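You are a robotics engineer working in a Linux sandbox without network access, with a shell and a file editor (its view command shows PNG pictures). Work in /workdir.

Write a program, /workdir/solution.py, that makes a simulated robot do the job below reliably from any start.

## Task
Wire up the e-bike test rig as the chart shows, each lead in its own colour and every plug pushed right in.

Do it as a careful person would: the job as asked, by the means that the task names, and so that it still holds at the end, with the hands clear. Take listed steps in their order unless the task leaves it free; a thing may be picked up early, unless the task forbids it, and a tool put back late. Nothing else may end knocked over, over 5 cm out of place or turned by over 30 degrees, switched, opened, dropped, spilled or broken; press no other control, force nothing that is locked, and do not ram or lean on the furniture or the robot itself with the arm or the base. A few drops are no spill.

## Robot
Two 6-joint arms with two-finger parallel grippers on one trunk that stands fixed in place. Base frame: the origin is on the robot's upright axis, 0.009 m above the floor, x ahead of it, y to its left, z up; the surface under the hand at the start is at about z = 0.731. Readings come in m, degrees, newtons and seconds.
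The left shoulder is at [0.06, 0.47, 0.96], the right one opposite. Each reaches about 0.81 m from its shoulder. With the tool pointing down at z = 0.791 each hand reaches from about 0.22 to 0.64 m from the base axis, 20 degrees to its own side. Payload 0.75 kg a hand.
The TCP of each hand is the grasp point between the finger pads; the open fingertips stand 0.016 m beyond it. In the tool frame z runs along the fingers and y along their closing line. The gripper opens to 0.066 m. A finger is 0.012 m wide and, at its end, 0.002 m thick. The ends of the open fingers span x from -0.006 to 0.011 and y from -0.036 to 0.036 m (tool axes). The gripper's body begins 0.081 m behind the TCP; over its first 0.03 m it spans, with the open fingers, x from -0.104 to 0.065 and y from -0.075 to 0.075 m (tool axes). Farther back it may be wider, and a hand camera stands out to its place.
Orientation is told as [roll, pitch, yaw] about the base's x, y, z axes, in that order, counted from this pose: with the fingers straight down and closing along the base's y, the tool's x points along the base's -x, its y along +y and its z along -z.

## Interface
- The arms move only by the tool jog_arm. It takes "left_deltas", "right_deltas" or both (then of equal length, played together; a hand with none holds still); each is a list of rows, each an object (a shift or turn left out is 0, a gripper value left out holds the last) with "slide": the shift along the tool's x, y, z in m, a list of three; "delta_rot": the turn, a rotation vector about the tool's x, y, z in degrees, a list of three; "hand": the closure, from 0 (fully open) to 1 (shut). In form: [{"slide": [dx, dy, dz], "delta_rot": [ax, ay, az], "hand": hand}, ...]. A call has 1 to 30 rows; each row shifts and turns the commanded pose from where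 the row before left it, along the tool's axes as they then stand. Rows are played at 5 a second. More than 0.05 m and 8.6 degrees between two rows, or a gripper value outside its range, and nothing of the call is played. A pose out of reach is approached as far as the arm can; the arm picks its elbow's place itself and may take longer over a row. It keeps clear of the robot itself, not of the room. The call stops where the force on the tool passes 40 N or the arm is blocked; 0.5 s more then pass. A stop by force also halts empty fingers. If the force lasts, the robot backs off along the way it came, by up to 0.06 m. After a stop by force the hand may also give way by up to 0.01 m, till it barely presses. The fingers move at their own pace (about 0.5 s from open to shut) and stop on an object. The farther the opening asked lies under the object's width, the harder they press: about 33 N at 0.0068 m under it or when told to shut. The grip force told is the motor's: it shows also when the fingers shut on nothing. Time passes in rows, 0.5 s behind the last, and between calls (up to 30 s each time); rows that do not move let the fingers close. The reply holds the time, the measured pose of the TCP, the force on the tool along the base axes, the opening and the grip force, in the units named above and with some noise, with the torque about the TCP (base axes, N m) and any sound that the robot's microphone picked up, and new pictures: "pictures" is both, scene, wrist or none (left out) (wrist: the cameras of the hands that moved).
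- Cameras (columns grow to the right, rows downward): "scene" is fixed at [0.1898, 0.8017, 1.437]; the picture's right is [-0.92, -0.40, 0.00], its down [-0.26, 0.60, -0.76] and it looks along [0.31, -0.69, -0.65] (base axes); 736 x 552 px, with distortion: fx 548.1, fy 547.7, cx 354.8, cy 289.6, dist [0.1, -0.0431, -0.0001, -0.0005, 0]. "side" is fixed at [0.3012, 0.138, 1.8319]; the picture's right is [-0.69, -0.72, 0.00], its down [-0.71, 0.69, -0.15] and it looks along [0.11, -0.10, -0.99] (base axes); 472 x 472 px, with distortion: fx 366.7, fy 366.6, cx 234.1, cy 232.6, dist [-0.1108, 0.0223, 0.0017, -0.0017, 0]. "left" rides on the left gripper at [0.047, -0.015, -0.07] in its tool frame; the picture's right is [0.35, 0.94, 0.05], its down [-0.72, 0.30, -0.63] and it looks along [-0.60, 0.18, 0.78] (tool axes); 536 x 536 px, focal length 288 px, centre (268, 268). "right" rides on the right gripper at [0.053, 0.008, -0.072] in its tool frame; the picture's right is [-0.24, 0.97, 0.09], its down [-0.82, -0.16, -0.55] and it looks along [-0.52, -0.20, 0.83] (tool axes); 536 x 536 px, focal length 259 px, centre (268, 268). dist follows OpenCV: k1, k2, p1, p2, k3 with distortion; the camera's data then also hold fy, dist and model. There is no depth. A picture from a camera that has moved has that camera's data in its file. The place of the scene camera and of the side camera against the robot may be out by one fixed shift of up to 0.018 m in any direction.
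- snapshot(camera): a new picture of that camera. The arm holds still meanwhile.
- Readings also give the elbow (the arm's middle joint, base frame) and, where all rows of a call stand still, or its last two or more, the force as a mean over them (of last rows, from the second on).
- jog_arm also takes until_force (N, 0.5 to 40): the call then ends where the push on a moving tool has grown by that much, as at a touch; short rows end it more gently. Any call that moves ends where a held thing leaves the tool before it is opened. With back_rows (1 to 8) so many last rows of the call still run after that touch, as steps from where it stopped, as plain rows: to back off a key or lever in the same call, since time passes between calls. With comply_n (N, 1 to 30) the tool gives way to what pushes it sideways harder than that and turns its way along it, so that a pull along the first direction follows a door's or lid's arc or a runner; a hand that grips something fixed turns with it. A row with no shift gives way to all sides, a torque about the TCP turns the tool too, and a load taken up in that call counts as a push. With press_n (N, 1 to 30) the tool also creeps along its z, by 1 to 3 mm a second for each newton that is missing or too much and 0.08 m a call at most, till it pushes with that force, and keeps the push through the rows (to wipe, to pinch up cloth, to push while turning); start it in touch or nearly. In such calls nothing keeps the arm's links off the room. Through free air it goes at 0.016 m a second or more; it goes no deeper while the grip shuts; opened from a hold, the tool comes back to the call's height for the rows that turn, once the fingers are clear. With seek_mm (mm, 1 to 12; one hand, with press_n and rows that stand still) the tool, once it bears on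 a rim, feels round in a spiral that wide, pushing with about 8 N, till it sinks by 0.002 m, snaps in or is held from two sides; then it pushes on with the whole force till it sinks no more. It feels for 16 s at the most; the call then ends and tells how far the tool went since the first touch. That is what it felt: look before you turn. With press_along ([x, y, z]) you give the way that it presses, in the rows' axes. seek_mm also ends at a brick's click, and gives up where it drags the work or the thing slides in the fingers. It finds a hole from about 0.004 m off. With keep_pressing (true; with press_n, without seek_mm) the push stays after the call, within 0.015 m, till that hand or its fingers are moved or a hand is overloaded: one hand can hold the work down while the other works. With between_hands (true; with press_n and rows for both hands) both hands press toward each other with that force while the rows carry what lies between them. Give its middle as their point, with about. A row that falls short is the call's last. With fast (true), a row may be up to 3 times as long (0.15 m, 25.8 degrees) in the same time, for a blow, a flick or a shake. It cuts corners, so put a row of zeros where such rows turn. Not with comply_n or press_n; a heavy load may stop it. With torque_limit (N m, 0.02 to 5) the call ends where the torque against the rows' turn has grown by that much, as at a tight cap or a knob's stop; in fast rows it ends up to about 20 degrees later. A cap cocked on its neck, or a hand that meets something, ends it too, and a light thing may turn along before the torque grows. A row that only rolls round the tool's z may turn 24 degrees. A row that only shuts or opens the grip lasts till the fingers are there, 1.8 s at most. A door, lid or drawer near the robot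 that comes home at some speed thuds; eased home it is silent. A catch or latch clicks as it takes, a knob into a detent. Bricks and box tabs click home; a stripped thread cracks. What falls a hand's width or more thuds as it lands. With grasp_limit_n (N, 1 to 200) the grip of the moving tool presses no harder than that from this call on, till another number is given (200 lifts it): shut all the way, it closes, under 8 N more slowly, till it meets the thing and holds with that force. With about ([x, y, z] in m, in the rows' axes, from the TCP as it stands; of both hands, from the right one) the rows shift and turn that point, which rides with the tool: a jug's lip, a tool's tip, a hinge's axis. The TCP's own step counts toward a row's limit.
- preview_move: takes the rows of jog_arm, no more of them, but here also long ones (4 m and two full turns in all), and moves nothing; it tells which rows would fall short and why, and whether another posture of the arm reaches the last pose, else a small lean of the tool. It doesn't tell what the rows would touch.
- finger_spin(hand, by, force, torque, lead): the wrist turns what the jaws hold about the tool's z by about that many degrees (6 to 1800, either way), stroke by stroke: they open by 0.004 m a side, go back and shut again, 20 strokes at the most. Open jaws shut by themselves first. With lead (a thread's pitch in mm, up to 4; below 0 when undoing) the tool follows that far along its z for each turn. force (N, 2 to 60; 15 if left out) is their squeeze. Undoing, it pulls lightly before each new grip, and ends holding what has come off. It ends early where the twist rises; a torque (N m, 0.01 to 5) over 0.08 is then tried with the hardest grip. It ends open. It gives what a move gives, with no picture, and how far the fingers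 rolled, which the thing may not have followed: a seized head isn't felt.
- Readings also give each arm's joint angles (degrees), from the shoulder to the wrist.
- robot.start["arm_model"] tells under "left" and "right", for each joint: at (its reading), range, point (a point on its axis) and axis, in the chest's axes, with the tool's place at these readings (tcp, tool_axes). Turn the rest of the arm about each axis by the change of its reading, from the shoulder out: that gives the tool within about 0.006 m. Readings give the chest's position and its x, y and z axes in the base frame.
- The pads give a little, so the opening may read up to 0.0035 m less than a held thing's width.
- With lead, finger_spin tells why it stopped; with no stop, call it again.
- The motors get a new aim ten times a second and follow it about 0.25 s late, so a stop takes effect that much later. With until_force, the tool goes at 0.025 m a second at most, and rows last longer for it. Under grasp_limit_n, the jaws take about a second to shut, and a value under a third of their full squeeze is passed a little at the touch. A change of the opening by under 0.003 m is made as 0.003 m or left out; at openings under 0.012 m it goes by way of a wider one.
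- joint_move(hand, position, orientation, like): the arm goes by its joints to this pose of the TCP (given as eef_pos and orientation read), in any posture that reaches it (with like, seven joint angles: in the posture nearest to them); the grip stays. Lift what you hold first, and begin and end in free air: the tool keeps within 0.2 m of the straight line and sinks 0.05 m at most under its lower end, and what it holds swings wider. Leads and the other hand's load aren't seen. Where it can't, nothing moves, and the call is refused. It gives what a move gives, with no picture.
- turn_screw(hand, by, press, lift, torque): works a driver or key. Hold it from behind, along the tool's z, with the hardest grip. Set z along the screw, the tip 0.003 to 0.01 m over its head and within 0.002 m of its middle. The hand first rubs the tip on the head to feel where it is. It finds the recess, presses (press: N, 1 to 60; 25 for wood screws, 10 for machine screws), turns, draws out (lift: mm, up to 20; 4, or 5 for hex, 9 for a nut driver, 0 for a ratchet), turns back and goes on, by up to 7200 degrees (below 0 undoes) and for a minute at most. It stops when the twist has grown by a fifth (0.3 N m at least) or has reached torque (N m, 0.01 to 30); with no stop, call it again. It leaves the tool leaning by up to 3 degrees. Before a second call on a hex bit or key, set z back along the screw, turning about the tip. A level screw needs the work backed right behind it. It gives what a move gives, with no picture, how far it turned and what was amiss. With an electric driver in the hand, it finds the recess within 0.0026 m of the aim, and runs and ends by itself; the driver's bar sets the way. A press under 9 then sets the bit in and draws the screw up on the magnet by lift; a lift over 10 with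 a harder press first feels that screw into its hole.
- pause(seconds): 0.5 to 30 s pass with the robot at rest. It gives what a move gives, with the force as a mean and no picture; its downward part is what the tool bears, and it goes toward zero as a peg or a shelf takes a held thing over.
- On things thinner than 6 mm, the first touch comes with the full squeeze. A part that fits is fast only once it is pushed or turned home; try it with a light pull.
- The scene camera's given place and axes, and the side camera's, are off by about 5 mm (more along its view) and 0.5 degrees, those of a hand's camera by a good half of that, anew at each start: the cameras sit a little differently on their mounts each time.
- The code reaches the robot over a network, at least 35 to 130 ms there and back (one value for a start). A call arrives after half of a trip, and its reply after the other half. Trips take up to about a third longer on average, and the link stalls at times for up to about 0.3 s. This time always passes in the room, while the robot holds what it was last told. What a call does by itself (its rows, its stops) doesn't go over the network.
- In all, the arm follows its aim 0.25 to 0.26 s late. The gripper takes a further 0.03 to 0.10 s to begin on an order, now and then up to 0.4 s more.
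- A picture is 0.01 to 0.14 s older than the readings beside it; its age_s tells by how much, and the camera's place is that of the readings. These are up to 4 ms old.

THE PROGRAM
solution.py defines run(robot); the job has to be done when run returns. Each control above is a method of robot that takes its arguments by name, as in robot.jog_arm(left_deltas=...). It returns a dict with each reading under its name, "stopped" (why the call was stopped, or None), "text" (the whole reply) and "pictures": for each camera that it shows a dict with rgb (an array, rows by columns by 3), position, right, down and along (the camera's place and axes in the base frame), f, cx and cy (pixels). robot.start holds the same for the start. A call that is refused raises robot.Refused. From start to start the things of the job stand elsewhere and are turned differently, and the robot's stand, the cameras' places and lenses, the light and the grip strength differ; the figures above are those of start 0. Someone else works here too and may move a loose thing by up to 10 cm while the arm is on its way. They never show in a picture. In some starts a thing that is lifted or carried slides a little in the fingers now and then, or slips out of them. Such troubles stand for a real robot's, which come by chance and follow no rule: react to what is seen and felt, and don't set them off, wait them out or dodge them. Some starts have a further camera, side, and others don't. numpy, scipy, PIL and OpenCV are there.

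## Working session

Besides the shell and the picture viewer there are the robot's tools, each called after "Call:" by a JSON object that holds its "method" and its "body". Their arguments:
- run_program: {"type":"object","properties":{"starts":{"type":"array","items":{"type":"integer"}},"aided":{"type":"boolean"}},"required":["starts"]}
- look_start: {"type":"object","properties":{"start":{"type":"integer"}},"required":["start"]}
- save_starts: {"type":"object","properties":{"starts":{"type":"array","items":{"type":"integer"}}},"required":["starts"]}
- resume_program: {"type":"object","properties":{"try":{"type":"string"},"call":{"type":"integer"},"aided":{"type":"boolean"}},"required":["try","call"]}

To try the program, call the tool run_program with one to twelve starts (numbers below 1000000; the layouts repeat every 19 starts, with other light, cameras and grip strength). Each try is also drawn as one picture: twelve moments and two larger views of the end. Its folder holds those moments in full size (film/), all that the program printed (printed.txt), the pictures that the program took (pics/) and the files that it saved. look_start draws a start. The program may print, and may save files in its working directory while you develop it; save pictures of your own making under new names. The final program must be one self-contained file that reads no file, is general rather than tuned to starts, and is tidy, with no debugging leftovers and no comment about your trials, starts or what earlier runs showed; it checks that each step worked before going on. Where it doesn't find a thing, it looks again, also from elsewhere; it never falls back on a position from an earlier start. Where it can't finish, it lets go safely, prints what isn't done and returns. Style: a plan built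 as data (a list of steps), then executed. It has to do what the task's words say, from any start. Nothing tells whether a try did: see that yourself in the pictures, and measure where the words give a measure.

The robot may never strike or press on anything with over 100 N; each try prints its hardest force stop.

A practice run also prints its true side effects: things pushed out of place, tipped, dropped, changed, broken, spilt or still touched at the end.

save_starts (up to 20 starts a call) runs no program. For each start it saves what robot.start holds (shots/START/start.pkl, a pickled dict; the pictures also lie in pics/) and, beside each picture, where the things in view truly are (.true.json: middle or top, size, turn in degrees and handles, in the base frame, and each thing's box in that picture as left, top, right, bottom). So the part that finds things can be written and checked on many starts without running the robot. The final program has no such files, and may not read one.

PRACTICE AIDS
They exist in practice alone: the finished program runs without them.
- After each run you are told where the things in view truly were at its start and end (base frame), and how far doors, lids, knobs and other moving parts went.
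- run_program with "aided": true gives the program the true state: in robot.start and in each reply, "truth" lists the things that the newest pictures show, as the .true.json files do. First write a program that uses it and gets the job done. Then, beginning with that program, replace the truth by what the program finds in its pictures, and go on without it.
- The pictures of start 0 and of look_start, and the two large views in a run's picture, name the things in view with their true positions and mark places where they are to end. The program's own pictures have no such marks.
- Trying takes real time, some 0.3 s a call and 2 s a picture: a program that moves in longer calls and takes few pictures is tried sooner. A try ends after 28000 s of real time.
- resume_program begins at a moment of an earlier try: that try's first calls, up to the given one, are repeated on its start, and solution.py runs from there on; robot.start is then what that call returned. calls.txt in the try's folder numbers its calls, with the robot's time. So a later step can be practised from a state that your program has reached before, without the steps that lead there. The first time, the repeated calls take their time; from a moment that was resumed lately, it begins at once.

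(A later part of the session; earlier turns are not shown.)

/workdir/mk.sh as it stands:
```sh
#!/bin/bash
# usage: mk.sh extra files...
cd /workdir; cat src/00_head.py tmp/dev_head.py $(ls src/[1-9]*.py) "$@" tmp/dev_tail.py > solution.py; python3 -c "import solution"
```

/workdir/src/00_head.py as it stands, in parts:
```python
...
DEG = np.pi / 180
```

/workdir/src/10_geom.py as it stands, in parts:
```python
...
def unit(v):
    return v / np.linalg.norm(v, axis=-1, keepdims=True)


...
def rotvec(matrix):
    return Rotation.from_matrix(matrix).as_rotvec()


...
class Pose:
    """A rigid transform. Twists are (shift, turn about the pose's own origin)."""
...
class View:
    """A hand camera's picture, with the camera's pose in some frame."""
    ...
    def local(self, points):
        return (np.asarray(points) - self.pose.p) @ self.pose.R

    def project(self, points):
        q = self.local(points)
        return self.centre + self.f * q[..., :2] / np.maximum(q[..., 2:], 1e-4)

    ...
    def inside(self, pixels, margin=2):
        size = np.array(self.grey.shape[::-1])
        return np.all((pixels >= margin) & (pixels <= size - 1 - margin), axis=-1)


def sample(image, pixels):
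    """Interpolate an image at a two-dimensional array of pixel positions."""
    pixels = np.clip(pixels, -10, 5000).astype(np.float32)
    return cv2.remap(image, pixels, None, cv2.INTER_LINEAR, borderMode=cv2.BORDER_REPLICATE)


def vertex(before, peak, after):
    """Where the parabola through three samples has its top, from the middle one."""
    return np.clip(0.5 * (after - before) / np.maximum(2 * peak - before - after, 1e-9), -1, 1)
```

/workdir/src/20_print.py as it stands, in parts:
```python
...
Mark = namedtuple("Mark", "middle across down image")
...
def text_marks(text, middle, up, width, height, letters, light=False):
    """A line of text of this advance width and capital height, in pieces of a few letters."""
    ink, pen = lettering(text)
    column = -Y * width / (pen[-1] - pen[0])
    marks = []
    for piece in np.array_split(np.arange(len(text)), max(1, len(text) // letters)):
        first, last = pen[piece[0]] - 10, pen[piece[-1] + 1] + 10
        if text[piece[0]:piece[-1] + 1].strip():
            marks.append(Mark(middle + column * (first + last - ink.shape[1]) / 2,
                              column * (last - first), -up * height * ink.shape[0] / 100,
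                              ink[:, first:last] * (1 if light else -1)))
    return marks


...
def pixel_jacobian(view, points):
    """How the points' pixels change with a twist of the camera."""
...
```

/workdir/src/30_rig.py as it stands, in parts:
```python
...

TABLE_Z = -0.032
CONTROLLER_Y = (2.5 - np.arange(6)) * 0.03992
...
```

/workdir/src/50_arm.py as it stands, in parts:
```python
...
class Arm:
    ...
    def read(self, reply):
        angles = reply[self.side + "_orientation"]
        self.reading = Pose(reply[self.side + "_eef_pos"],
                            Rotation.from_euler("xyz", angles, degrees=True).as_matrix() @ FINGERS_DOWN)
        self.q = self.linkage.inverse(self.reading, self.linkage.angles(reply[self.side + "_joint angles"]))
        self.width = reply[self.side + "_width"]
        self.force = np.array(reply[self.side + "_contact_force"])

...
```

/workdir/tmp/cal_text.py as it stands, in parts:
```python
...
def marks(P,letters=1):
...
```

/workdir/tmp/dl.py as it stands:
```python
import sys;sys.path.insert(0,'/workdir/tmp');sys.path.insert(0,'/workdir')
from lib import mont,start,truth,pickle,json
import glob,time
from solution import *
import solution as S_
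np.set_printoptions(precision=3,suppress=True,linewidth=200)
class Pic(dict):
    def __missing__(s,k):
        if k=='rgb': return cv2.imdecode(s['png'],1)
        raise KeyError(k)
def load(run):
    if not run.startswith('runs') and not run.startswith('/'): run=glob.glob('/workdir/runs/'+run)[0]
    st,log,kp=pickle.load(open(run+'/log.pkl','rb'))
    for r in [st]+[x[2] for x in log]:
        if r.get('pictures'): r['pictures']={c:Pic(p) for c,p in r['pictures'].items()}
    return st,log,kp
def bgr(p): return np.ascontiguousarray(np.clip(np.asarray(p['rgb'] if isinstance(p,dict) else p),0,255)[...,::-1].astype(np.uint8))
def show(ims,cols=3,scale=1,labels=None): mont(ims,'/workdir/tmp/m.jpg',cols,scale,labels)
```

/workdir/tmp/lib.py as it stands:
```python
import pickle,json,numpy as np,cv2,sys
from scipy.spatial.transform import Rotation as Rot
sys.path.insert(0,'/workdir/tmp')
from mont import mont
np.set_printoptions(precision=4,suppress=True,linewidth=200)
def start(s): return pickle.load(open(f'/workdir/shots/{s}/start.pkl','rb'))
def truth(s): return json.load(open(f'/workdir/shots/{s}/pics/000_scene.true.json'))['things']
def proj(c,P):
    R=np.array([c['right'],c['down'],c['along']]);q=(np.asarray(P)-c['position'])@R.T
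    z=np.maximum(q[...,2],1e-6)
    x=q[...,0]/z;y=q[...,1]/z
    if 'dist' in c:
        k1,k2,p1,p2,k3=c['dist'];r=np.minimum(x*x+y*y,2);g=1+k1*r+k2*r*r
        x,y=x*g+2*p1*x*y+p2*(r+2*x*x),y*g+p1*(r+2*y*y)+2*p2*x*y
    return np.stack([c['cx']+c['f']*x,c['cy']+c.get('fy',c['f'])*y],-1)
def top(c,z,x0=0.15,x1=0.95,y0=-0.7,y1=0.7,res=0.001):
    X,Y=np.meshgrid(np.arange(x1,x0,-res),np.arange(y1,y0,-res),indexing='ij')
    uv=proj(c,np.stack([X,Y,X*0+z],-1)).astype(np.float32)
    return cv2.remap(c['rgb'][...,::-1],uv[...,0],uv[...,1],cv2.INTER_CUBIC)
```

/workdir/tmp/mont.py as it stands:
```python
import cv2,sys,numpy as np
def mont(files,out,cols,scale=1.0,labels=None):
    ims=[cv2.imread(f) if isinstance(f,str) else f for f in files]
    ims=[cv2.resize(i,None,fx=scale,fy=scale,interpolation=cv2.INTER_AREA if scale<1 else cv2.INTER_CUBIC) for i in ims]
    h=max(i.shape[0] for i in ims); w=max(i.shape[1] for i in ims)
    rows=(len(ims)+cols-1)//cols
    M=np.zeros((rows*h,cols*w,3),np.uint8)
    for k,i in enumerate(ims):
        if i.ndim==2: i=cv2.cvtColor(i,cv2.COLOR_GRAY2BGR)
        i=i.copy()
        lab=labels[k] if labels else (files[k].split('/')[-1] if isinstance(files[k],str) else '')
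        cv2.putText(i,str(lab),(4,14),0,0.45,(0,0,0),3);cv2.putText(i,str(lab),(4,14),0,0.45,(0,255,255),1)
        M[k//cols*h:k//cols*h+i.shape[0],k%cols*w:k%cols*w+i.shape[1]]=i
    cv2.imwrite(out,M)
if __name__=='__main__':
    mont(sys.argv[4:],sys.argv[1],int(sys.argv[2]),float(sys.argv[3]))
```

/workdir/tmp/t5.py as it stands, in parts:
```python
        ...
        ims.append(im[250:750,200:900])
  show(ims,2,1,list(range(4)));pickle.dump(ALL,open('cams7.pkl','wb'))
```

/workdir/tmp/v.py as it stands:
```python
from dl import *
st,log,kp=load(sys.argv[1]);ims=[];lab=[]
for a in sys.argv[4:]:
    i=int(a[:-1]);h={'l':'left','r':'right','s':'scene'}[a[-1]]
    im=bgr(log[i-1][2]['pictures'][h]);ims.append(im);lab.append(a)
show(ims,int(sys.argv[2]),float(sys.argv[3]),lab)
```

View /workdir/tmp/m.jpg

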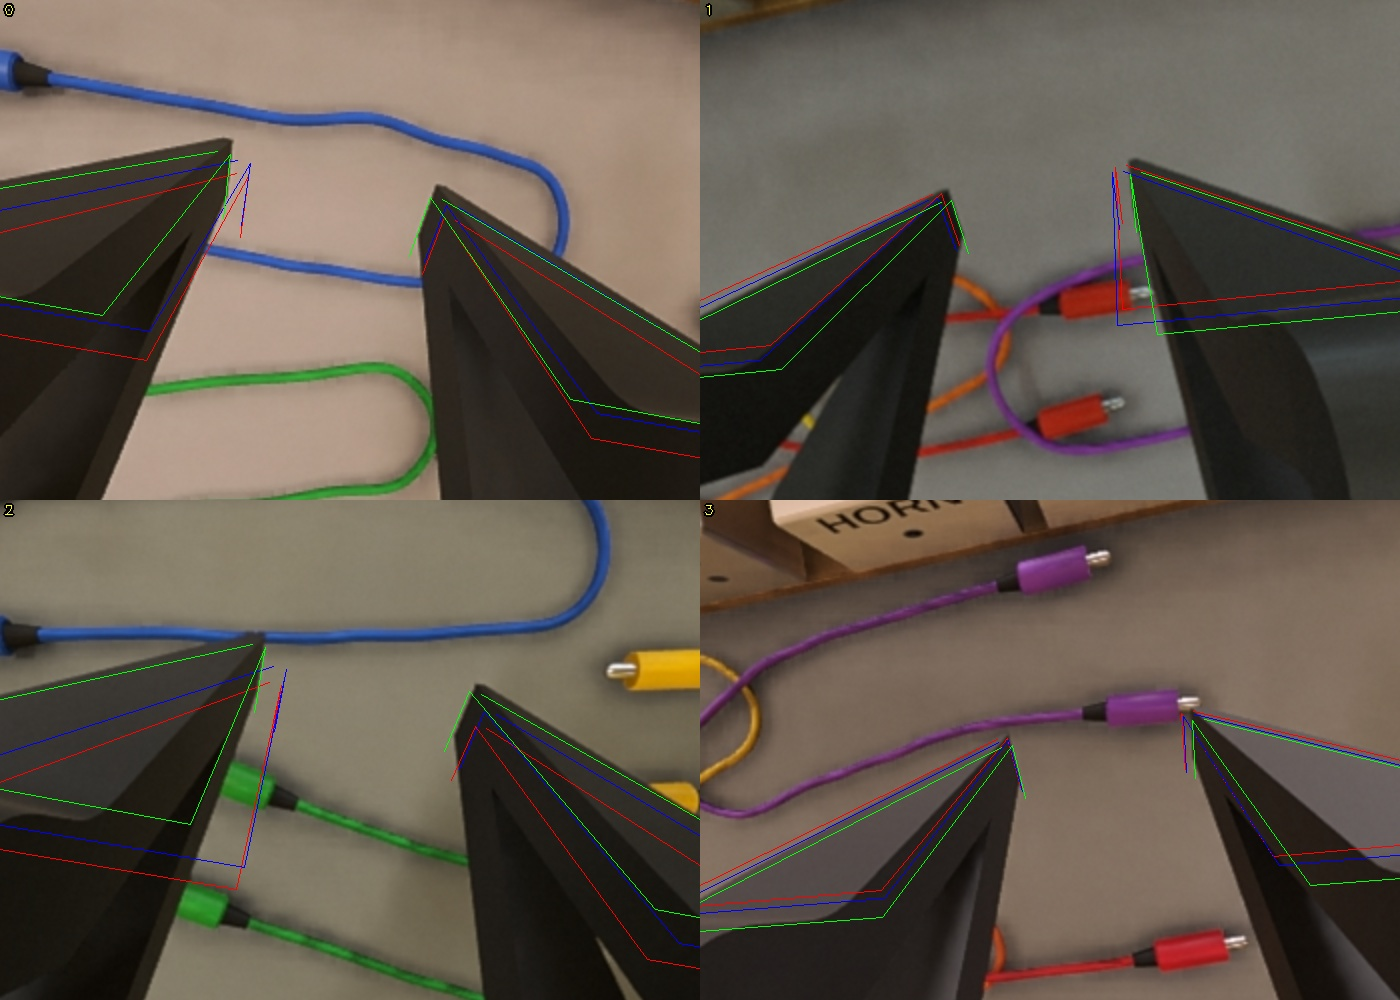

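```bash
cd /workdir
cat > src/40_plugs.py <<'EOF'


# --------------------------------------------------------------------- plugs

HUES = {"red": 0, "orange": 22, "yellow": 46, "green": 122, "blue": 220, "purple": 288}
BODY_LENGTH, BODY_RADIUS, BODY_CHAMFER = 0.028, 0.0065, 0.0008
PIN_LENGTH, BOOT_LENGTH = 0.010, 0.010
LYING_Z = TABLE_Z + BODY_RADIUS


class Plug(namedtuple("Plug", "colour middle axis")):
    """A plug: the middle of its coloured body and the direction of its pin."""

    @property
    def heading(self):
        return np.arctan2(self.axis[1], self.axis[0])

    @property
    def shoulder(self):
        return self.middle + self.axis * BODY_LENGTH / 2

    @property
    def tip(self):
        return self.shoulder + self.axis * PIN_LENGTH

    def moved(self, pose):
        return Plug(self.colour, pose(self.middle), pose.R @ self.axis)


def direction(heading):
    return np.array([np.cos(heading), np.sin(heading), 0])


def table_colour(view):
    """The colour of the grey table top in this view, scaled to a mean of one."""
    x, y = np.meshgrid(np.linspace(-0.24, -0.02, 40), np.linspace(-0.36, 0.36, 120))
    pixels = view.project(np.dstack([x, y, np.full_like(x, TABLE_Z)]))
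    colours = sample(view.rgb, pixels)[view.inside(pixels)] + 1
    if len(colours) < 30:
        return np.ones(3)
    light = colours.mean(axis=1, keepdims=True)
    return np.median((colours / light)[light[:, 0] >= np.median(light)], axis=0)


def colour_names(rgb):
    """For each pixel the index of the lead colour that it has, or -1."""
    hue, saturation, value = cv2.split(cv2.cvtColor(np.float32(rgb), cv2.COLOR_RGB2HSV))
    gaps = np.abs((hue[..., None] - list(HUES.values()) + 180) % 360 - 180)
    return np.where((saturation > 0.42) & (saturation * value > 24) & (gaps.min(-1) < 32),
                    gaps.argmin(-1), -1)


def outline(view, plug):
    """Points round the body's outline in this view, and the outline's normals in the picture."""
    side = unit(np.cross(plug.axis, plug.middle - view.pose.p))
    angles = np.linspace(0, 2 * np.pi, 40, endpoint=False)[:, None]
    ring = np.cos(angles) * side + np.sin(angles) * np.cross(plug.axis, side)
    points = np.vstack([plug.middle + plug.axis * end * (BODY_LENGTH / 2 - cut)
                        + ring * (BODY_RADIUS - BODY_CHAMFER + cut)
                        for end in (-1, 1) for cut in (0, BODY_CHAMFER)])
    hull = cv2.convexHull(np.float32(view.project(points)), returnPoints=False).ravel()
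    points = points[np.r_[hull, hull[0]]]
    edges = np.diff(view.project(points), axis=0)
    along = np.r_[0, np.cumsum(np.linalg.norm(edges, axis=1))]
    places = np.interp((np.arange(72) + 0.5) / 72 * along[-1], along, np.arange(len(along)))
    i, part = places.astype(int), places[:, None] % 1
    return points[i] * (1 - part) + points[i + 1] * part, unit(edges[i, ::-1] * (1, -1))


def find_edges(chroma, pixels, normals, reach):
    """How far along each normal the colour ends, and whether it ends clearly there."""
    steps = np.arange(-2 * reach - 5, 2 * reach + 6) / 2
    profile = sample(chroma, pixels[:, None] + steps[:, None] * normals[:, None])
    inner, outer = np.maximum(profile[:, :-6], 0), np.maximum(profile[:, 6:], 0)
    contrast = (inner - outer) / (inner + outer + 15)
    slope = profile[:, 2:-4] - profile[:, 4:-2]
    each = np.arange(len(pixels))
    best = (slope * np.maximum(contrast, 0) ** 2)[:, 2:-2].argmax(axis=1) + 2
    best += np.array([slope[each, best + k] for k in (-1, 0, 1)]).argmax(axis=0) - 1
    place = steps[best + 3] + vertex(*(slope[each, best + k] for k in (-1, 0, 1))) / 2
    return place, contrast[each, best] > 0.3


def fit_plug(view, plug, spread, reach):
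    """Fit the body's outline, starting at most reach metres off.

    The spread tells how far the plug may differ from the given one: along its axis, sideways,
    upward, in heading and in pitch. Returns the plug and the share of its outline that is seen.
    """
    pure = cv2.cvtColor(np.float32([[[HUES[plug.colour], 1, 1]]]), cv2.COLOR_HSV2RGB).ravel()
    chroma = np.float32(view.rgb @ (unit(pure - pure.mean()) / table_colour(view)))
    side = unit(np.cross(Z, plug.axis))
    axes = np.array([plug.axis, side, np.cross(plug.axis, side)])
    stiffness = np.diag(np.array(spread) ** -2.0)
    state, fitted = np.zeros(5), plug
    first = max(reach * view.f / view.local(plug.middle)[2], 2)
    for pixel_reach in np.ceil(np.geomspace(min(first, 40), 2, 5)).astype(int):
        points, normals = outline(view, fitted)
        pixels = view.project(points)
        miss, clear = find_edges(chroma, pixels, normals, pixel_reach)
        clear &= view.inside(pixels)
        by_shift = -np.einsum("ni,nij->nj", normals, pixel_jacobian(view, points)[:, :, :3]) @ axes.T
        J = np.c_[by_shift, by_shift[:, 1:] * ((points - fitted.middle) @ fitted.axis)[:, None]]
        wanted, weight = miss + J @ state, clear * 1.0
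        for tolerance in np.geomspace(pixel_reach, max(0.15 * pixel_reach, 0.6), 6):
            state = np.linalg.solve(J.T * weight @ J + 0.5 ** 2 * stiffness, J.T * weight @ wanted)
            miss = wanted - J @ state
            weight = clear / (1 + (miss / tolerance) ** 2) ** 2
        fitted = Plug(plug.colour, plug.middle + state[:3] @ axes, unit(plug.axis + state[3:] @ axes[1:]))
    return fitted, np.mean(clear & (np.abs(miss) < 1))


def lying_plugs(view):
    """The plugs that lie on the table in this view, each with the share seen of its outline."""
    step, corner = 0.001, np.array([-0.36, -0.5, LYING_Z])
    grid = corner + step * np.dstack([*np.mgrid[:357, :1000], np.zeros((357, 1000))])
    pixels = view.project(grid)
    top = cv2.GaussianBlur(sample(view.rgb, pixels), (0, 0), 0.7) / table_colour(view)
    names = np.where(view.inside(pixels) & (unit(grid - view.pose.p)[..., 2] < -0.5), colour_names(top), -1)
    found = []
    for index, colour in enumerate(HUES):
        mask = cv2.morphologyEx(np.uint8(names == index), cv2.MORPH_CLOSE, np.ones((3, 3), np.uint8))
        thick = cv2.morphologyEx(mask, cv2.MORPH_OPEN, cv2.getStructuringElement(cv2.MORPH_ELLIPSE, (9, 9)))
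        count, blobs = cv2.connectedComponents(thick)
        for points in (grid[blobs == blob] for blob in range(1, count)):
            if 70 < len(points) < 1300:
                for rough in rough_plugs(colour, points, mask, top.max(axis=2), corner, step):
                    plug, share = fit_plug(view, rough, (0.01, 0.01, 0.006, 0.3, 0.06), 0.003)
                    if share > 0.55 and abs(plug.middle[2] - LYING_Z) < 0.016:
                        found.append((plug, share))
    return distinct(found)


def rough_plugs(colour, points, mask, light, corner, step):
    """The best placing, if any fits, of a coloured body with a dark boot over a patch of colour."""
    half, boot = BODY_LENGTH / 2, BODY_LENGTH / 2 + BOOT_LENGTH / 2
    body = list(product(np.linspace(0.002 - half, half - 0.002, 7), (-0.0045, 0, 0.0045)))
    beside = (list(product(np.linspace(-half, half, 5), (-0.0095, 0.0095)))
              + list(product((-half - 0.004, half + 0.004), (-0.005, 0, 0.005))))
    ends = list(product((-boot - 0.001, 0.001 - boot, boot - 0.001, boot + 0.001), (-0.001, 0.001)))
    headings = np.arange(0, 360, 7.5) * DEG
    pattern = np.exp(1j * headings)[:, None] * (np.array(body + beside + ends) @ (1, 1j))
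    middles = points[::3]
    places = (((middles - corner)[:, :2] @ (1, 1j))[:, None, None] + pattern) / step
    cells = np.stack([places.imag, places.real], -1).reshape(len(middles), -1, 2)
    coloured = sample(np.float32(mask), cells).reshape(places.shape)
    shade = sample(np.float32(light), cells).reshape(places.shape)
    rear, front = shade[..., -8:-4].mean(-1), shade[..., -4:].mean(-1)
    shape = coloured[..., :len(body)].mean(-1) - coloured[..., len(body):-8].mean(-1)
    booted = (front - rear) / (front + rear + 1)
    i, j = np.unravel_index((shape + 0.3 * booted).argmax(), shape.shape)
    fits = shape[i, j] > 0.5 and booted[i, j] > 0.15
    return [Plug(colour, middles[i], direction(headings[j]))] if fits else []


def distinct(found):
    """Of sightings (plug, worth) keep the best one of each plug."""
    kept = []
    for plug, worth in sorted(found, key=lambda sighting: -sighting[1]):
        if all(np.linalg.norm((plug.middle - other.middle)[:2]) > 0.011 for other, _ in kept):
            kept.append((plug, worth))
    return kept
EOF
python3 - <<'EOF'
s=open('/workdir/src/20_print.py').read()
old=s[s.index("    for piece in np.array_split"):s.index("            marks.append(Mark(middle + column")]
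new='''    for i in range(max(1, len(text) - letters + 1)):
        first, last = pen[i] - 10, pen[min(i + letters, len(text))] + 10
        if " " not in (text[i], text[i:i + letters][-1]):
'''
s=s.replace(old,new).replace("in pieces of a few letters","in overlapping runs of letters")
open('/workdir/src/20_print.py','w').write(s)
EOF
./mk.sh tmp/exp1.py tmp/exp1b.py; cd tmp; python3 t5.py; cat > t6.py <<'EOF'
from dl import *
ALL=pickle.load(open('cams7.pkl','rb'))
def draw(v,plug,k=6,half=None):
    c=v.project(plug.middle);half=half or int(0.032*v.f/v.local(plug.middle)[2]);k=150/half
    A=np.array([[k,0,150-k*c[0]],[0,k,150-k*c[1]]]);im=cv2.warpAffine(bgr(v.rgb),A,(300,300),flags=cv2.INTER_CUBIC)
    P,n=outline(v,plug)
    for u in v.project(np.r_[P,[plug.tip],[plug.middle-plug.axis*(BODY_LENGTH/2+BOOT_LENGTH)]]): cv2.circle(im,tuple(np.round((A@np.r_[u,1])*16).astype(int).tolist()),14,(255,255,0),-1,cv2.LINE_AA,4)
    return im
if __name__=='__main__':
  ims=[];lab=[]
  for (run,h),o in ALL.items():
    st,log,_=load(run)
    for i,p,R,n in o:
        v=View(log[i-1][2]['pictures'][h],Pose(p,R));t=time.time();F=lying_plugs(v)
        if h=='right' and run[-1]=='3': print(run,h,i,n,round(time.time()-t,2),*[f'{p.colour[0]} {np.round(p.middle*1e3,1)} {p.heading/DEG:.0f} {s:.2f};' for p,s in sorted(F,key=lambda x:(x[0].colour,x[0].middle[0])) if p.colour in('red','purple')])
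        for p,s in F:
            if v.local(p.middle)[2]<.125: ims.append(draw(v,p));lab.append(f'{i}{h[0]} {s:.2f} z{p.middle[2]*1e3:.1f}')
  show(ims[::2][:15],5,1,lab[::2][:15])
EOF
python3 t6.py
```

```text
[68, 40, 0, 28, 8, 0, 3, 11, 9, 8, 5, 7, 0, 8, 20]
[41, 25, 23, 24, 12, 4, 6, 12, 11, 12, 9, 12, 5, 8, 23]
[65, 46, 29, 28, 3, 0, 0, 5, 5, 7, 3, 5, 0, 8, 10]
[47, 49, 23, 0, 24, 23, 10, 18, 17, 19, 17, 10, 6, 35]
007_start3 right 1 47 0.22 p [ -59.3 -278.5  -40.5] -78 0.94; r [-170.6 -282.5  -37.1] -75 0.83;
007_start3 right 2 49 0.26 p [ -60.1 -268.2  -40.9] -89 0.99; p [   3.3 -238.   -39.4] -82 0.99; r [-174.7 -271.7  -30.8] -75 0.86;
007_start3 right 3 23 0.3 p [  -1.5 -234.9  -40.2] -81 0.99; r [-221.7 -273.9  -28.6] -85 0.90; r [-174.9 -269.5  -31.4] -81 0.83;
007_start3 right 4 0 0.09
007_start3 right 5 24 0.14 p [ -71.  -263.   -34.4] -90 0.94; p [ -10.4 -232.9  -31.7] -94 1.00;
007_start3 right 6 23 0.16 p [ -72.2 -258.8  -33.4] -95 0.96; r [-176.8 -267.4  -32. ] -83 1.00;
007_start3 right 7 10 0.19 p [ -72.7 -262.2  -31.8] -89 0.90; p [ -13.1 -232.5  -28.7] -80 0.93; r [-222.8 -275.6  -32.8] -88 0.85; r [-176.9 -269.5  -32.4] -83 0.92;
007_start3 right 8 18 0.19 p [ -73.9 -259.9  -30.8] -93 1.00; p [ -12.8 -230.8  -30.3] -91 0.90; r [-222.2 -273.4  -30.9] -87 1.00; r [-177.1 -267.8  -31.1] -84 1.00;
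007_start3 right 9 17 0.19 p [ -74.6 -259.9  -30.4] -94 1.00; p [ -13.3 -230.2  -30.6] -91 0.86; r [-223.3 -273.4  -31.6] -91 0.99; r [-177.3 -267.8  -30.6] -86 1.00;
007_start3 right 10 19 0.17 p [ -74.6 -259.9  -29.2] -93 1.00; p [ -13.9 -231.3  -29.2] -88 0.90; r [-178.  -267.6  -31. ] -88 1.00;
007_start3 right 11 17 0.16 p [ -75.  -259.6  -30.5] -95 0.93; p [ -13.9 -231.2  -29.1] -88 0.90; r [-178.7 -267.7  -32. ] -81 0.56;
007_start3 right 14 10 0.14 p [ -13.7 -233.7  -29.4] -84 0.81;
007_start3 right 15 6 0.12 p [ -14.1 -232.8  -28.5] -87 0.86;
007_start3 right 16 35 0.19 p [ -74.2 -260.2  -30.6] -93 1.00; p [ -13.7 -231.7  -28.5] -87 1.00; r [-222.6 -273.5  -32. ] -86 1.00; r [-177.5 -268.   -32.2] -83 1.00;
```

View /workdir/tmp/m.jpg

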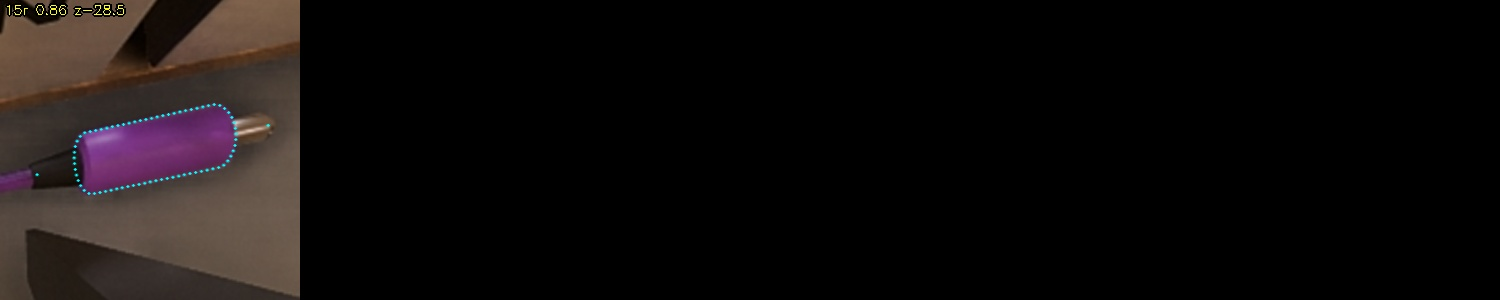

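```bash
cd /workdir/tmp; cat > cal_plug.py <<'EOF'
from dl import *
from scipy.optimize import least_squares
from t6 import ALL,draw
obs=[];G=[]
for (run,h),o in ALL.items():
    st,log,_=load(run)
    for i,p,R,n in o:
        if i<8 or n<8: continue
        v=View(log[i-1][2]['pictures'][h],Pose(p,R))
        for pl,s in lying_plugs(v):
            if s<.8: continue
            for g,(r,q) in enumerate(G):
                if r==(run,h) and np.linalg.norm(q.middle-pl.middle)<.012: break
            else: g=len(G);G.append(((run,h),pl))
            pure=cv2.cvtColor(np.float32([[[HUES[pl.colour],1,1]]]),cv2.COLOR_HSV2RGB).ravel()
            obs.append((g,v,np.float32(v.rgb@(unit(pure-pure.mean())/table_colour(v))),pl))
print(len(obs),len(G))
# each sighting gets its own image shift (prior .7px); height & dims shared through the plug
x=np.r_[.028,.0065,.0008,0,np.ravel([[*q.middle,q.heading,0] for _,q in G]),np.zeros(2*len(obs))]
def plug(x,g):
    y=x[4+5*g:9+5*g];return Plug(G[g][1].colour,y[:3],unit(direction(y[3])+y[4]*Z))
def setd(x): S_.BODY_LENGTH,S_.BODY_RADIUS,S_.BODY_CHAMFER=x[:3]
o0=4+5*len(G)
def support(v,pl,N):
    side=unit(np.cross(pl.axis,Z));a=np.linspace(0,2*np.pi,120)[:,None];ring=np.cos(a)*side+np.sin(a)*np.cross(pl.axis,side)
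    P=np.vstack([pl.middle+pl.axis*e*(S_.BODY_LENGTH/2-c)+ring*(S_.BODY_RADIUS-S_.BODY_CHAMFER+c) for e in(-1,1) for c in(0,S_.BODY_CHAMFER)])
    return (v.project(P)@N.T).max(0)
for k,(g,v,ch,pl) in enumerate(obs): x[o0+2*k:o0+2*k+2]=v.project(pl.middle)-v.project(plug(x,g).middle)
from scipy.sparse import lil_matrix
for it in range(3):
    setd(x);E=[]
    for k,(g,v,ch,pl) in enumerate(obs):
        P,N=outline(v,plug(x,g));px=v.project(P)+x[o0+2*k:o0+2*k+2];m,c=find_edges(ch,px,N,3)
        P=(P-plug(x,g).middle)@plug(x,g).axis
        E.append((px+N*m[:,None],N,c))
    def res(x):
        setd(x);R=[]
        for k,(g,v,ch,pl) in enumerate(obs):
            px,N,c=E[k];q=plug(x,g);px=px-x[o0+2*k:o0+2*k+2]
            P,N2=outline(v,q);d=(px@N2.T-support(v,q,N2)).max(1)
            R.append((d-x[3])*c/.3)
        return np.r_[np.concatenate(R),x[o0:]/.5]
    sp=lil_matrix((74*len(obs),len(x)))
    for k,(g,*_) in enumerate(obs):
        for a,b in((0,4),(4+5*g,9+5*g),(o0+2*k,o0+2*k+2)): sp[72*k:72*k+72,a:b]=1
        sp[72*len(obs)+2*k,o0+2*k]=sp[72*len(obs)+2*k+1,o0+2*k+1]=1
    o=least_squares(res,x,loss='soft_l1',jac_sparsity=sp,x_scale='jac',max_nfev=15);x=o.x
    print(x[:3]*1e3,x[3],np.median(abs(o.fun))*.3)
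for g in range(len(G)): print(G[g][0],G[g][1].colour,sum(o[0]==g for o in obs),x[4+5*g:9+5*g]*[1e3,1e3,1e3,57.3,57.3])
setd(x);ims=[]
for g,v,ch,pl in sorted(obs,key=lambda o:o[1].local(o[3].middle)[2])[:10]:
    p,s=fit_plug(v,pl,(0.01, 0.01, 0.006, 0.3, 0.02),.002);ims.append(draw(v,p));print(p.middle*1e3,round(p.heading/DEG,1),s)
show(ims,5,1,list(range(10)))
EOF
time python3 cal_plug.py
```

```text
29 11
[27.984  6.432  1.111] -0.024201654986905467 0.1652157626250217
[27.967  6.418  1.112] -0.005882336356266087 0.13692509355395457
[27.958  6.412  1.137] 0.007933643374855371 0.13398748895721724
('007_start1', 'left') yellow 1 [-113.645   63.091  -35.752   69.681   -9.574]
('007_start1', 'left') blue 1 [-75.718 370.808 -32.094  90.736 -17.008]
('007_start1', 'right') red 4 [-182.673 -228.649  -30.351  -78.44    -1.176]
('007_start1', 'right') red 2 [-133.25  -244.562  -30.124  -87.212   -0.269]
('007_start3', 'left') yellow 1 [-66.807 132.293 -27.277 104.261  -3.332]
('007_start3', 'left') blue 1 [-108.282  370.457  -32.033  103.055  -19.002]
('007_start3', 'left') blue 1 [-62.016 378.528 -25.375  97.362 -20.668]
('007_start3', 'right') red 3 [-221.535 -273.597  -30.067  -84.637    1.337]
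('007_start3', 'right') red 4 [-176.706 -267.869  -29.939  -82.568   -0.221]
('007_start3', 'right') purple 5 [ -74.332 -260.067  -28.557  -93.086   -0.215]
('007_start3', 'right') purple 6 [ -13.933 -231.54   -27.965  -86.967   -1.445]
[ -14.331 -233.219  -27.223] -83.3 0.8333333333333334
[ -74.484 -259.755  -29.135] -94.8 0.9722222222222222
[ -14.308 -232.256  -26.105] -87.8 0.9027777777777778
[ -74.116 -260.091  -27.611] -93.3 1.0
[ -14.361 -232.031  -26.572] -87.9 0.9027777777777778
[-176.786 -267.652  -29.82 ] -87.2 0.9861111111111112
[ -74.428 -259.976  -28.813] -93.5 1.0
[ -14.233 -231.092  -27.606] -91.1 0.8472222222222222
[-176.553 -267.806  -29.535] -85.6 1.0
[-221.556 -273.305  -29.966] -90.4 0.9861111111111112
real	0m7.546s
user	0m7.502s
sys	0m0.381s
```

View /workdir/tmp/m.jpg

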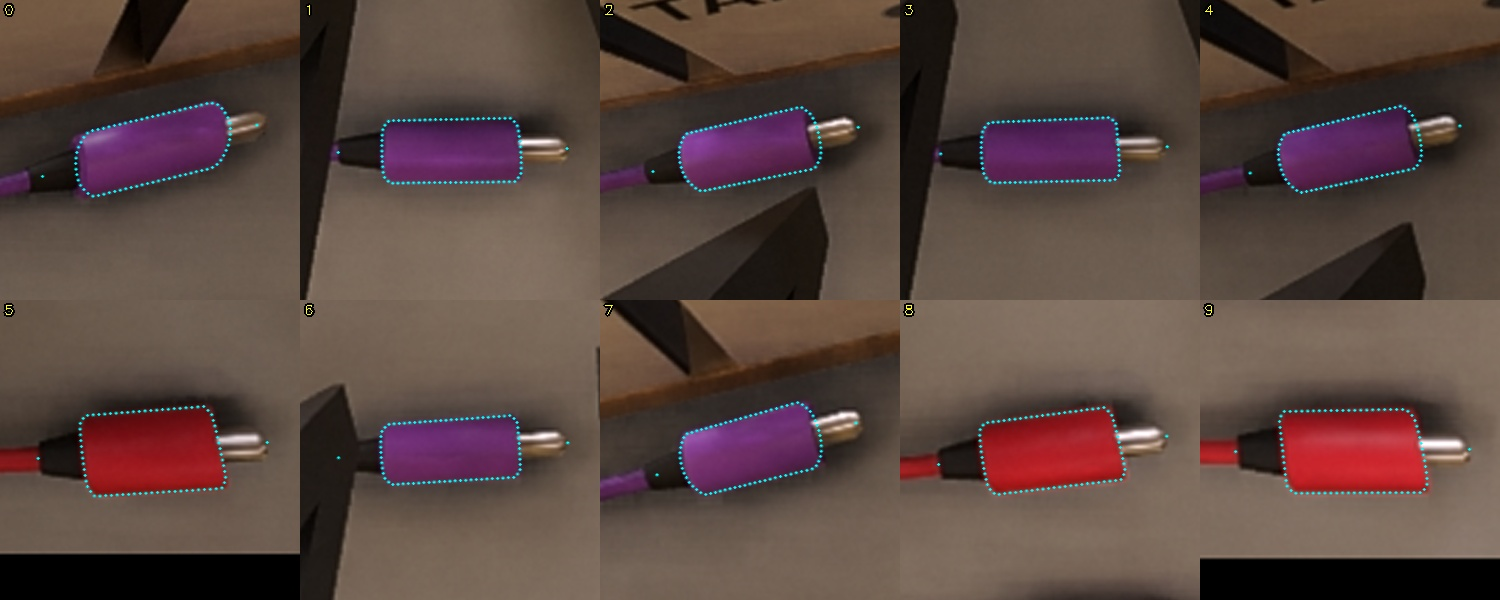

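```bash
cd /workdir/tmp; cat > t7.py <<'EOF'
from dl import *
from t6 import ALL,draw
S_.BODY_CHAMFER=.001
ims=[];lab=[]
st,log,_=load('007_start3')
for i,p,R,n in ALL['007_start3','right']:
    if i not in(6,7,8,9,10,16): continue
    v=View(log[i-1][2]['pictures']['right'],Pose(p,R))
    for pl,s in lying_plugs(v):
        if pl.colour!='red': continue
        a,s1=fit_plug(v,Plug('red',pl.middle,direction(pl.heading)),(.01,.01,.006,.3,1e-4),.002)
        b,s2=fit_plug(v,Plug('red',pl.middle,direction(-82*DEG)),(.01,.01,.006,1e-4,.3),.002)
        print(i,p*1e3,a.middle*1e3,round(a.heading/DEG,1),round(b.axis[2]/DEG,1),v.project(a.middle),rotvec(R)/DEG)
        if i in(9,10): ims+=[draw(v,a),draw(v,b)]
show(ims,3,1.6,list(range(len(ims))))
EOF
python3 t7.py
```

```text
6 [-152.372 -292.824  169.935] [-176.763 -267.377  -31.939] -83.0 9.4 [354.081 255.833] [ 11.866 167.653  11.827]
7 [-156.155 -208.444  141.791] [-176.786 -269.317  -31.8  ] -83.0 4.4 [332.535 147.202] [ 10.565 169.59    6.067]
7 [-156.155 -208.444  141.791] [-222.606 -274.993  -32.124] -85.5 7.8 [408.652 122.758] [ 10.565 169.59    6.067]
8 [-110.838 -275.701  166.48 ] [-222.383 -273.633  -31.147] -85.6 6.3 [332.271 388.991] [-114.739  130.862   16.236]
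8 [-110.838 -275.701  166.48 ] [-177.066 -267.869  -31.042] -82.9 1.8 [317.542 332.997] [-114.739  130.862   16.236]
9 [ -63.271 -274.832  119.75 ] [-222.84  -273.701  -31.224] -85.5 3.5 [345.567 498.724] [-115.234  131.392   16.93 ]
9 [ -63.271 -274.832  119.75 ] [-177.667 -267.813  -31.011] -82.3 0.1 [327.148 430.298] [-115.234  131.392   16.93 ]
10 [ -38.101 -275.378  105.959] [-178.649 -267.647  -31.655] -82.2 0.1 [334.12  496.131] [-114.866  130.837   16.382]
16 [ -87.458 -255.19   185.183] [-222.76  -273.537  -32.187] -85.6 5.9 [357.499 401.18 ] [-115.163  130.871   16.397]
16 [ -87.458 -255.19   185.183] [-177.397 -268.041  -31.979] -82.8 1.8 [344.706 349.809] [-115.163  130.871   16.397]
```

View /workdir/tmp/m.jpg

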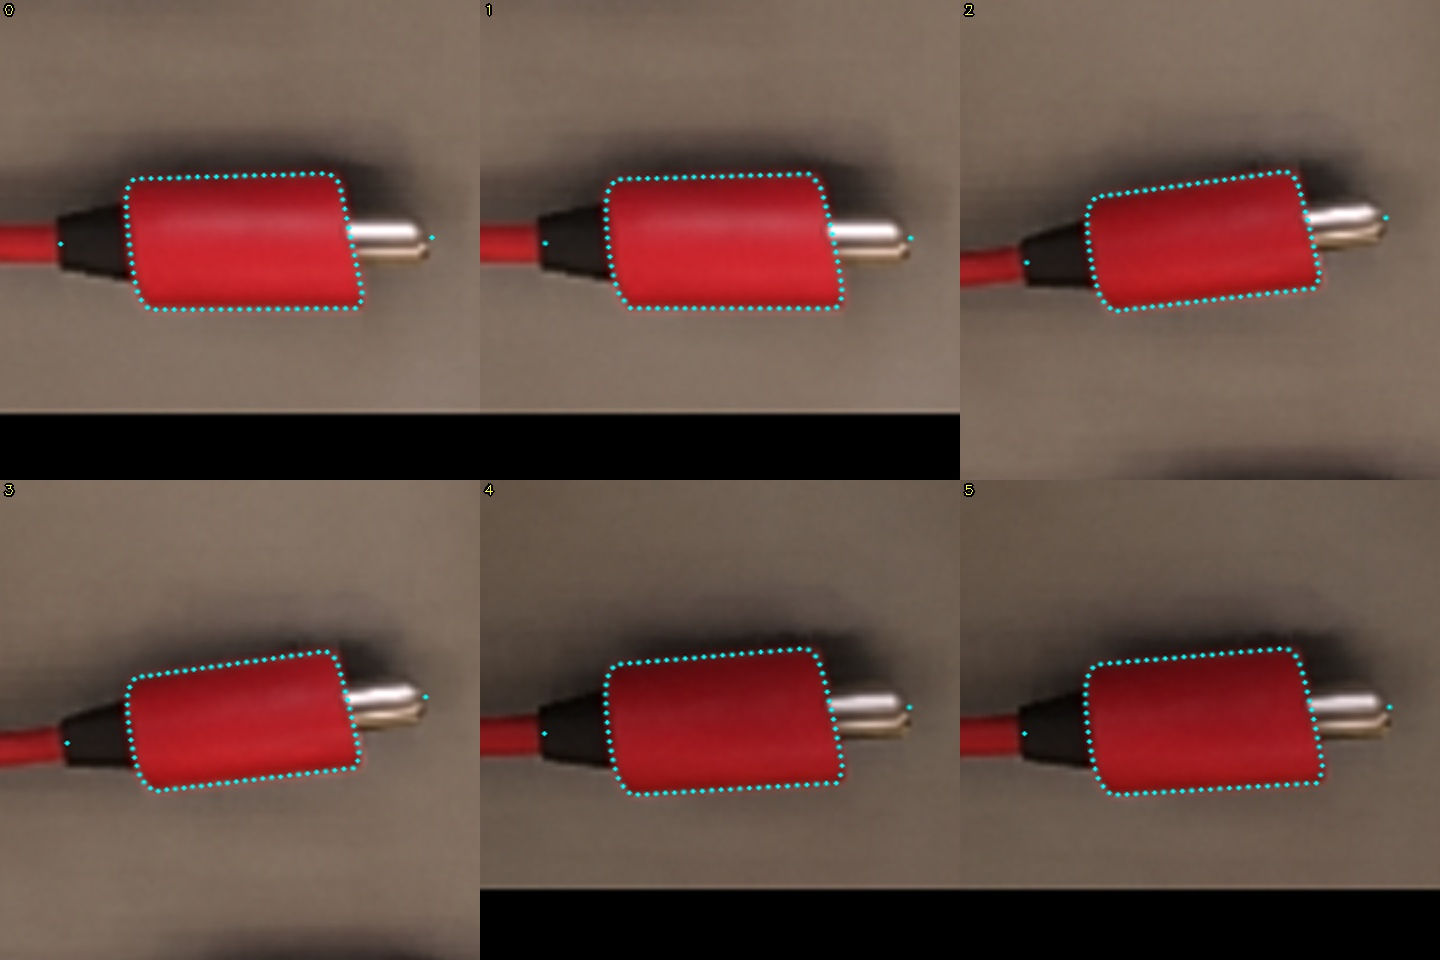

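```bash
cd /workdir/tmp; python3 - <<'EOF'
s=open('cal_plug.py').read()
s=s.replace("unit(direction(y[3])+y[4]*Z)","direction(y[3])")
s=s.replace("for e in(-1,1) for c in(0,S_.BODY_CHAMFER)])","for e in(-1,1) for c in(0,CH[e>0])])").replace("ring*(S_.BODY_RADIUS-S_.BODY_CHAMFER+c)","ring*(S_.BODY_RADIUS+e*CH[2]-CH[e>0]+c)")
s=s.replace("S_.BODY_CHAMFER=x[:3]","S_.BODY_CHAMFER=x[:3];CH[:]=x[2],x[8]+.0008,x[13]").replace("obs=[];G=[]","obs=[];G=[];CH=[0,0,0]").replace("print(x[:3]*1e3,","print(np.array(CH)*1e3,x[:3]*1e3,").replace("max_nfev=15","max_nfev=30").replace("range(3)","range(4)")
s=s.replace("for pl,s in lying_plugs(v):\n","for pl,s in lying_plugs(v):\n            pl,s=fit_plug(v,Plug(pl.colour,pl.middle,direction(pl.heading)),(.01,.01,.006,.3,1e-4),.002)\n").replace("i<8 or n<8","i<5 or n<7")
s=s[:s.index("setd(x);ims")]
open('cal_plug.py','w').write(s)
EOF
python3 cal_plug.py
```

```text
48 16
[1.223 0.777 0.015] [28.394  6.546  1.223] -0.12541217083064127 0.19011180675038175
[ 1.236  0.78  -0.017] [28.393  6.553  1.236] -0.11929613490910622 0.18244465514500535
[ 1.236  0.78  -0.017] [28.393  6.553  1.236] -0.11929613490910622 0.1904113575163107
[ 1.236  0.78  -0.017] [28.393  6.553  1.236] -0.11929613490910622 0.1904113575163107
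('007_start1', 'left') yellow 1 [-158.712   81.139  -31.807   70.73    -0.001]
('007_start1', 'left') yellow 2 [-112.468   64.527  -32.47    71.303   -0.001]
('007_start1', 'left') blue 2 [-122.523  368.795  -37.604   92.939    0.   ]
('007_start1', 'left') blue 2 [-74.718 368.642 -32.409  92.67    0.   ]
('007_start1', 'right') red 3 [-132.753 -244.093  -30.763  -87.293    0.   ]
('007_start1', 'right') red 5 [-182.911 -228.096  -31.398  -77.534    0.   ]
('007_start1', 'right') purple 1 [-112.572 -401.602  -30.409  -81.889    0.002]
('007_start3', 'left') yellow 2 [-66.842 131.751 -27.215 104.252   0.006]
('007_start3', 'left') green 1 [-138.589  273.693  -31.292   80.09     0.   ]
('007_start3', 'left') green 1 [-186.087  282.214  -31.744   80.158    0.   ]
('007_start3', 'left') blue 1 [-108.722  374.879  -42.967  104.322    0.   ]
('007_start3', 'left') blue 1 [-60.874 379.224 -30.07  103.41    0.   ]
('007_start3', 'right') purple 8 [  -9.151 -232.635  -32.324  -87.577    0.   ]
('007_start3', 'right') purple 8 [ -72.126 -261.653  -32.338  -93.378    0.009]
('007_start3', 'right') red 6 [-176.929 -267.615  -32.084  -82.652    0.   ]
('007_start3', 'right') red 4 [-222.582 -274.804  -32.115  -85.642    0.   ]
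```

```bash
cd /workdir/tmp; python3 - <<'EOF'
s=open('cal_plug.py').read()
s=s[:s.index("# each sighting")]+'''
for g in range(len(G)):
    O=[(v,pl) for k,v,_,pl in obs if k==g]
    if len(O)<3: continue
    o=least_squares(lambda x:np.ravel([v.project(x)-v.project(pl.middle) for v,pl in O]),G[g][1].middle,loss='soft_l1')
    print(G[g][0],G[g][1].colour,o.x*1e3,np.abs(o.fun).mean().round(2),np.array([np.linalg.norm(pl.middle-v.pose.p)/np.linalg.norm(o.x-v.pose.p) for v,pl in O]))
'''
exec(s)
EOF
python3 -c "
from lib import *
for t in truth(3)[:4]: print(t)"
```

```text
48 16
('007_start1', 'right') red [-132.862 -244.636  -28.974] 0.1 [1.007 1.029 1.007]
('007_start1', 'right') red [-182.899 -228.608  -30.64 ] 0.16 [1.004 1.003 1.004 1.004 1.019]
('007_start3', 'right') purple [ -14.313 -231.944  -27.081] 0.23 [1.033 1.008 1.02  1.025 1.009 1.008 1.01  1.007]
('007_start3', 'right') purple [ -74.298 -260.223  -28.032] 0.21 [1.04  1.027 1.031 1.017 1.015 1.007 1.016 1.012]
('007_start3', 'right') red [-176.38  -267.955  -29.303] 0.18 [1.015 1.019 1.01  1.015 1.018 1.015]
('007_start3', 'right') red [-221.616 -273.732  -29.933] 0.26 [1.014 1.006 1.012 1.009]
{'name': 'yellow lead', 'centre': [0.509, -0.092, 0.739], 'corners': [[0.453, -0.004, 0.743], [0.518, -0.178, 0.738], [0.554, -0.158, 0.739], [0.499, 0.01, 0.743]], 'top_z': 0.743, 'box': [316, 287, 413, 348]}
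{'name': 'yellow plug', 'centre': [0.446, 0.017, 0.743], 'size': [0.013, 0.012, 0.048], 'yaw': 24.0, 'tilt': 90, 'foot_top_z': [0.736, 0.75], 'box': [298, 290, 318, 303]}
{'name': 'yellow plug', 'centre': [0.492, 0.03, 0.743], 'size': [0.013, 0.012, 0.048], 'yaw': -161.0, 'tilt': 90, 'foot_top_z': [0.736, 0.75], 'box': [317, 277, 336, 290]}
{'name': 'red lead', 'centre': [0.376, -0.261, 0.74], 'corners': [[0.344, -0.18, 0.738], [0.37, -0.365, 0.743], [0.414, -0.356, 0.744], [0.379, -0.177, 0.739]], 'top_z': 0.744, 'box': [306, 380, 412, 473]}
```

```bash
cd /workdir; sed -i 's/^TABLE_Z = -0.032/TABLE_Z = -0.035/' src/30_rig.py; sed -i 's/= 0.028, 0.0065, 0.0008/= 0.0279, 0.0064, 0.001/; s/(0.01, 0.01, 0.006, 0.3, 0.06)/(0.01, 0.01, 0.004, 0.3, 0.003)/' src/40_plugs.py; ./mk.sh tmp/exp1.py tmp/exp1b.py; cd tmp; cat > t8.py <<'EOF'
from dl import *
from t6 import ALL
ims=[]
up=np.array([.485,0,.874]);mid=np.array([.2607,0,.1798])
for run,h,k in(('007_start1','left',3),('007_start3','right',4),('007_start1','left',1),('007_start3','right',1)):
    st,log,_=load(run)
    i,p,R,n=[o for o in ALL[run,h] if o[0]==k][0]
    v=View(log[i-1][2]['pictures'][h],Pose(p,R));print(p)
    a,b=np.meshgrid(np.arange(.25,-.25,-1/1500),np.arange(.2,-.13,-1/1500))
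    ims.append(bgr(sample(v.rgb,v.project(mid+a[...,None]*Y+b[...,None]*up))))
show(ims,2,1,list(range(4)))
EOF
python3 t8.py
```

```text
[-0.101  0.049  0.326]
[-0.108  0.007  0.343]
[-0.274  0.14   0.183]
[-0.312 -0.017  0.178]
```

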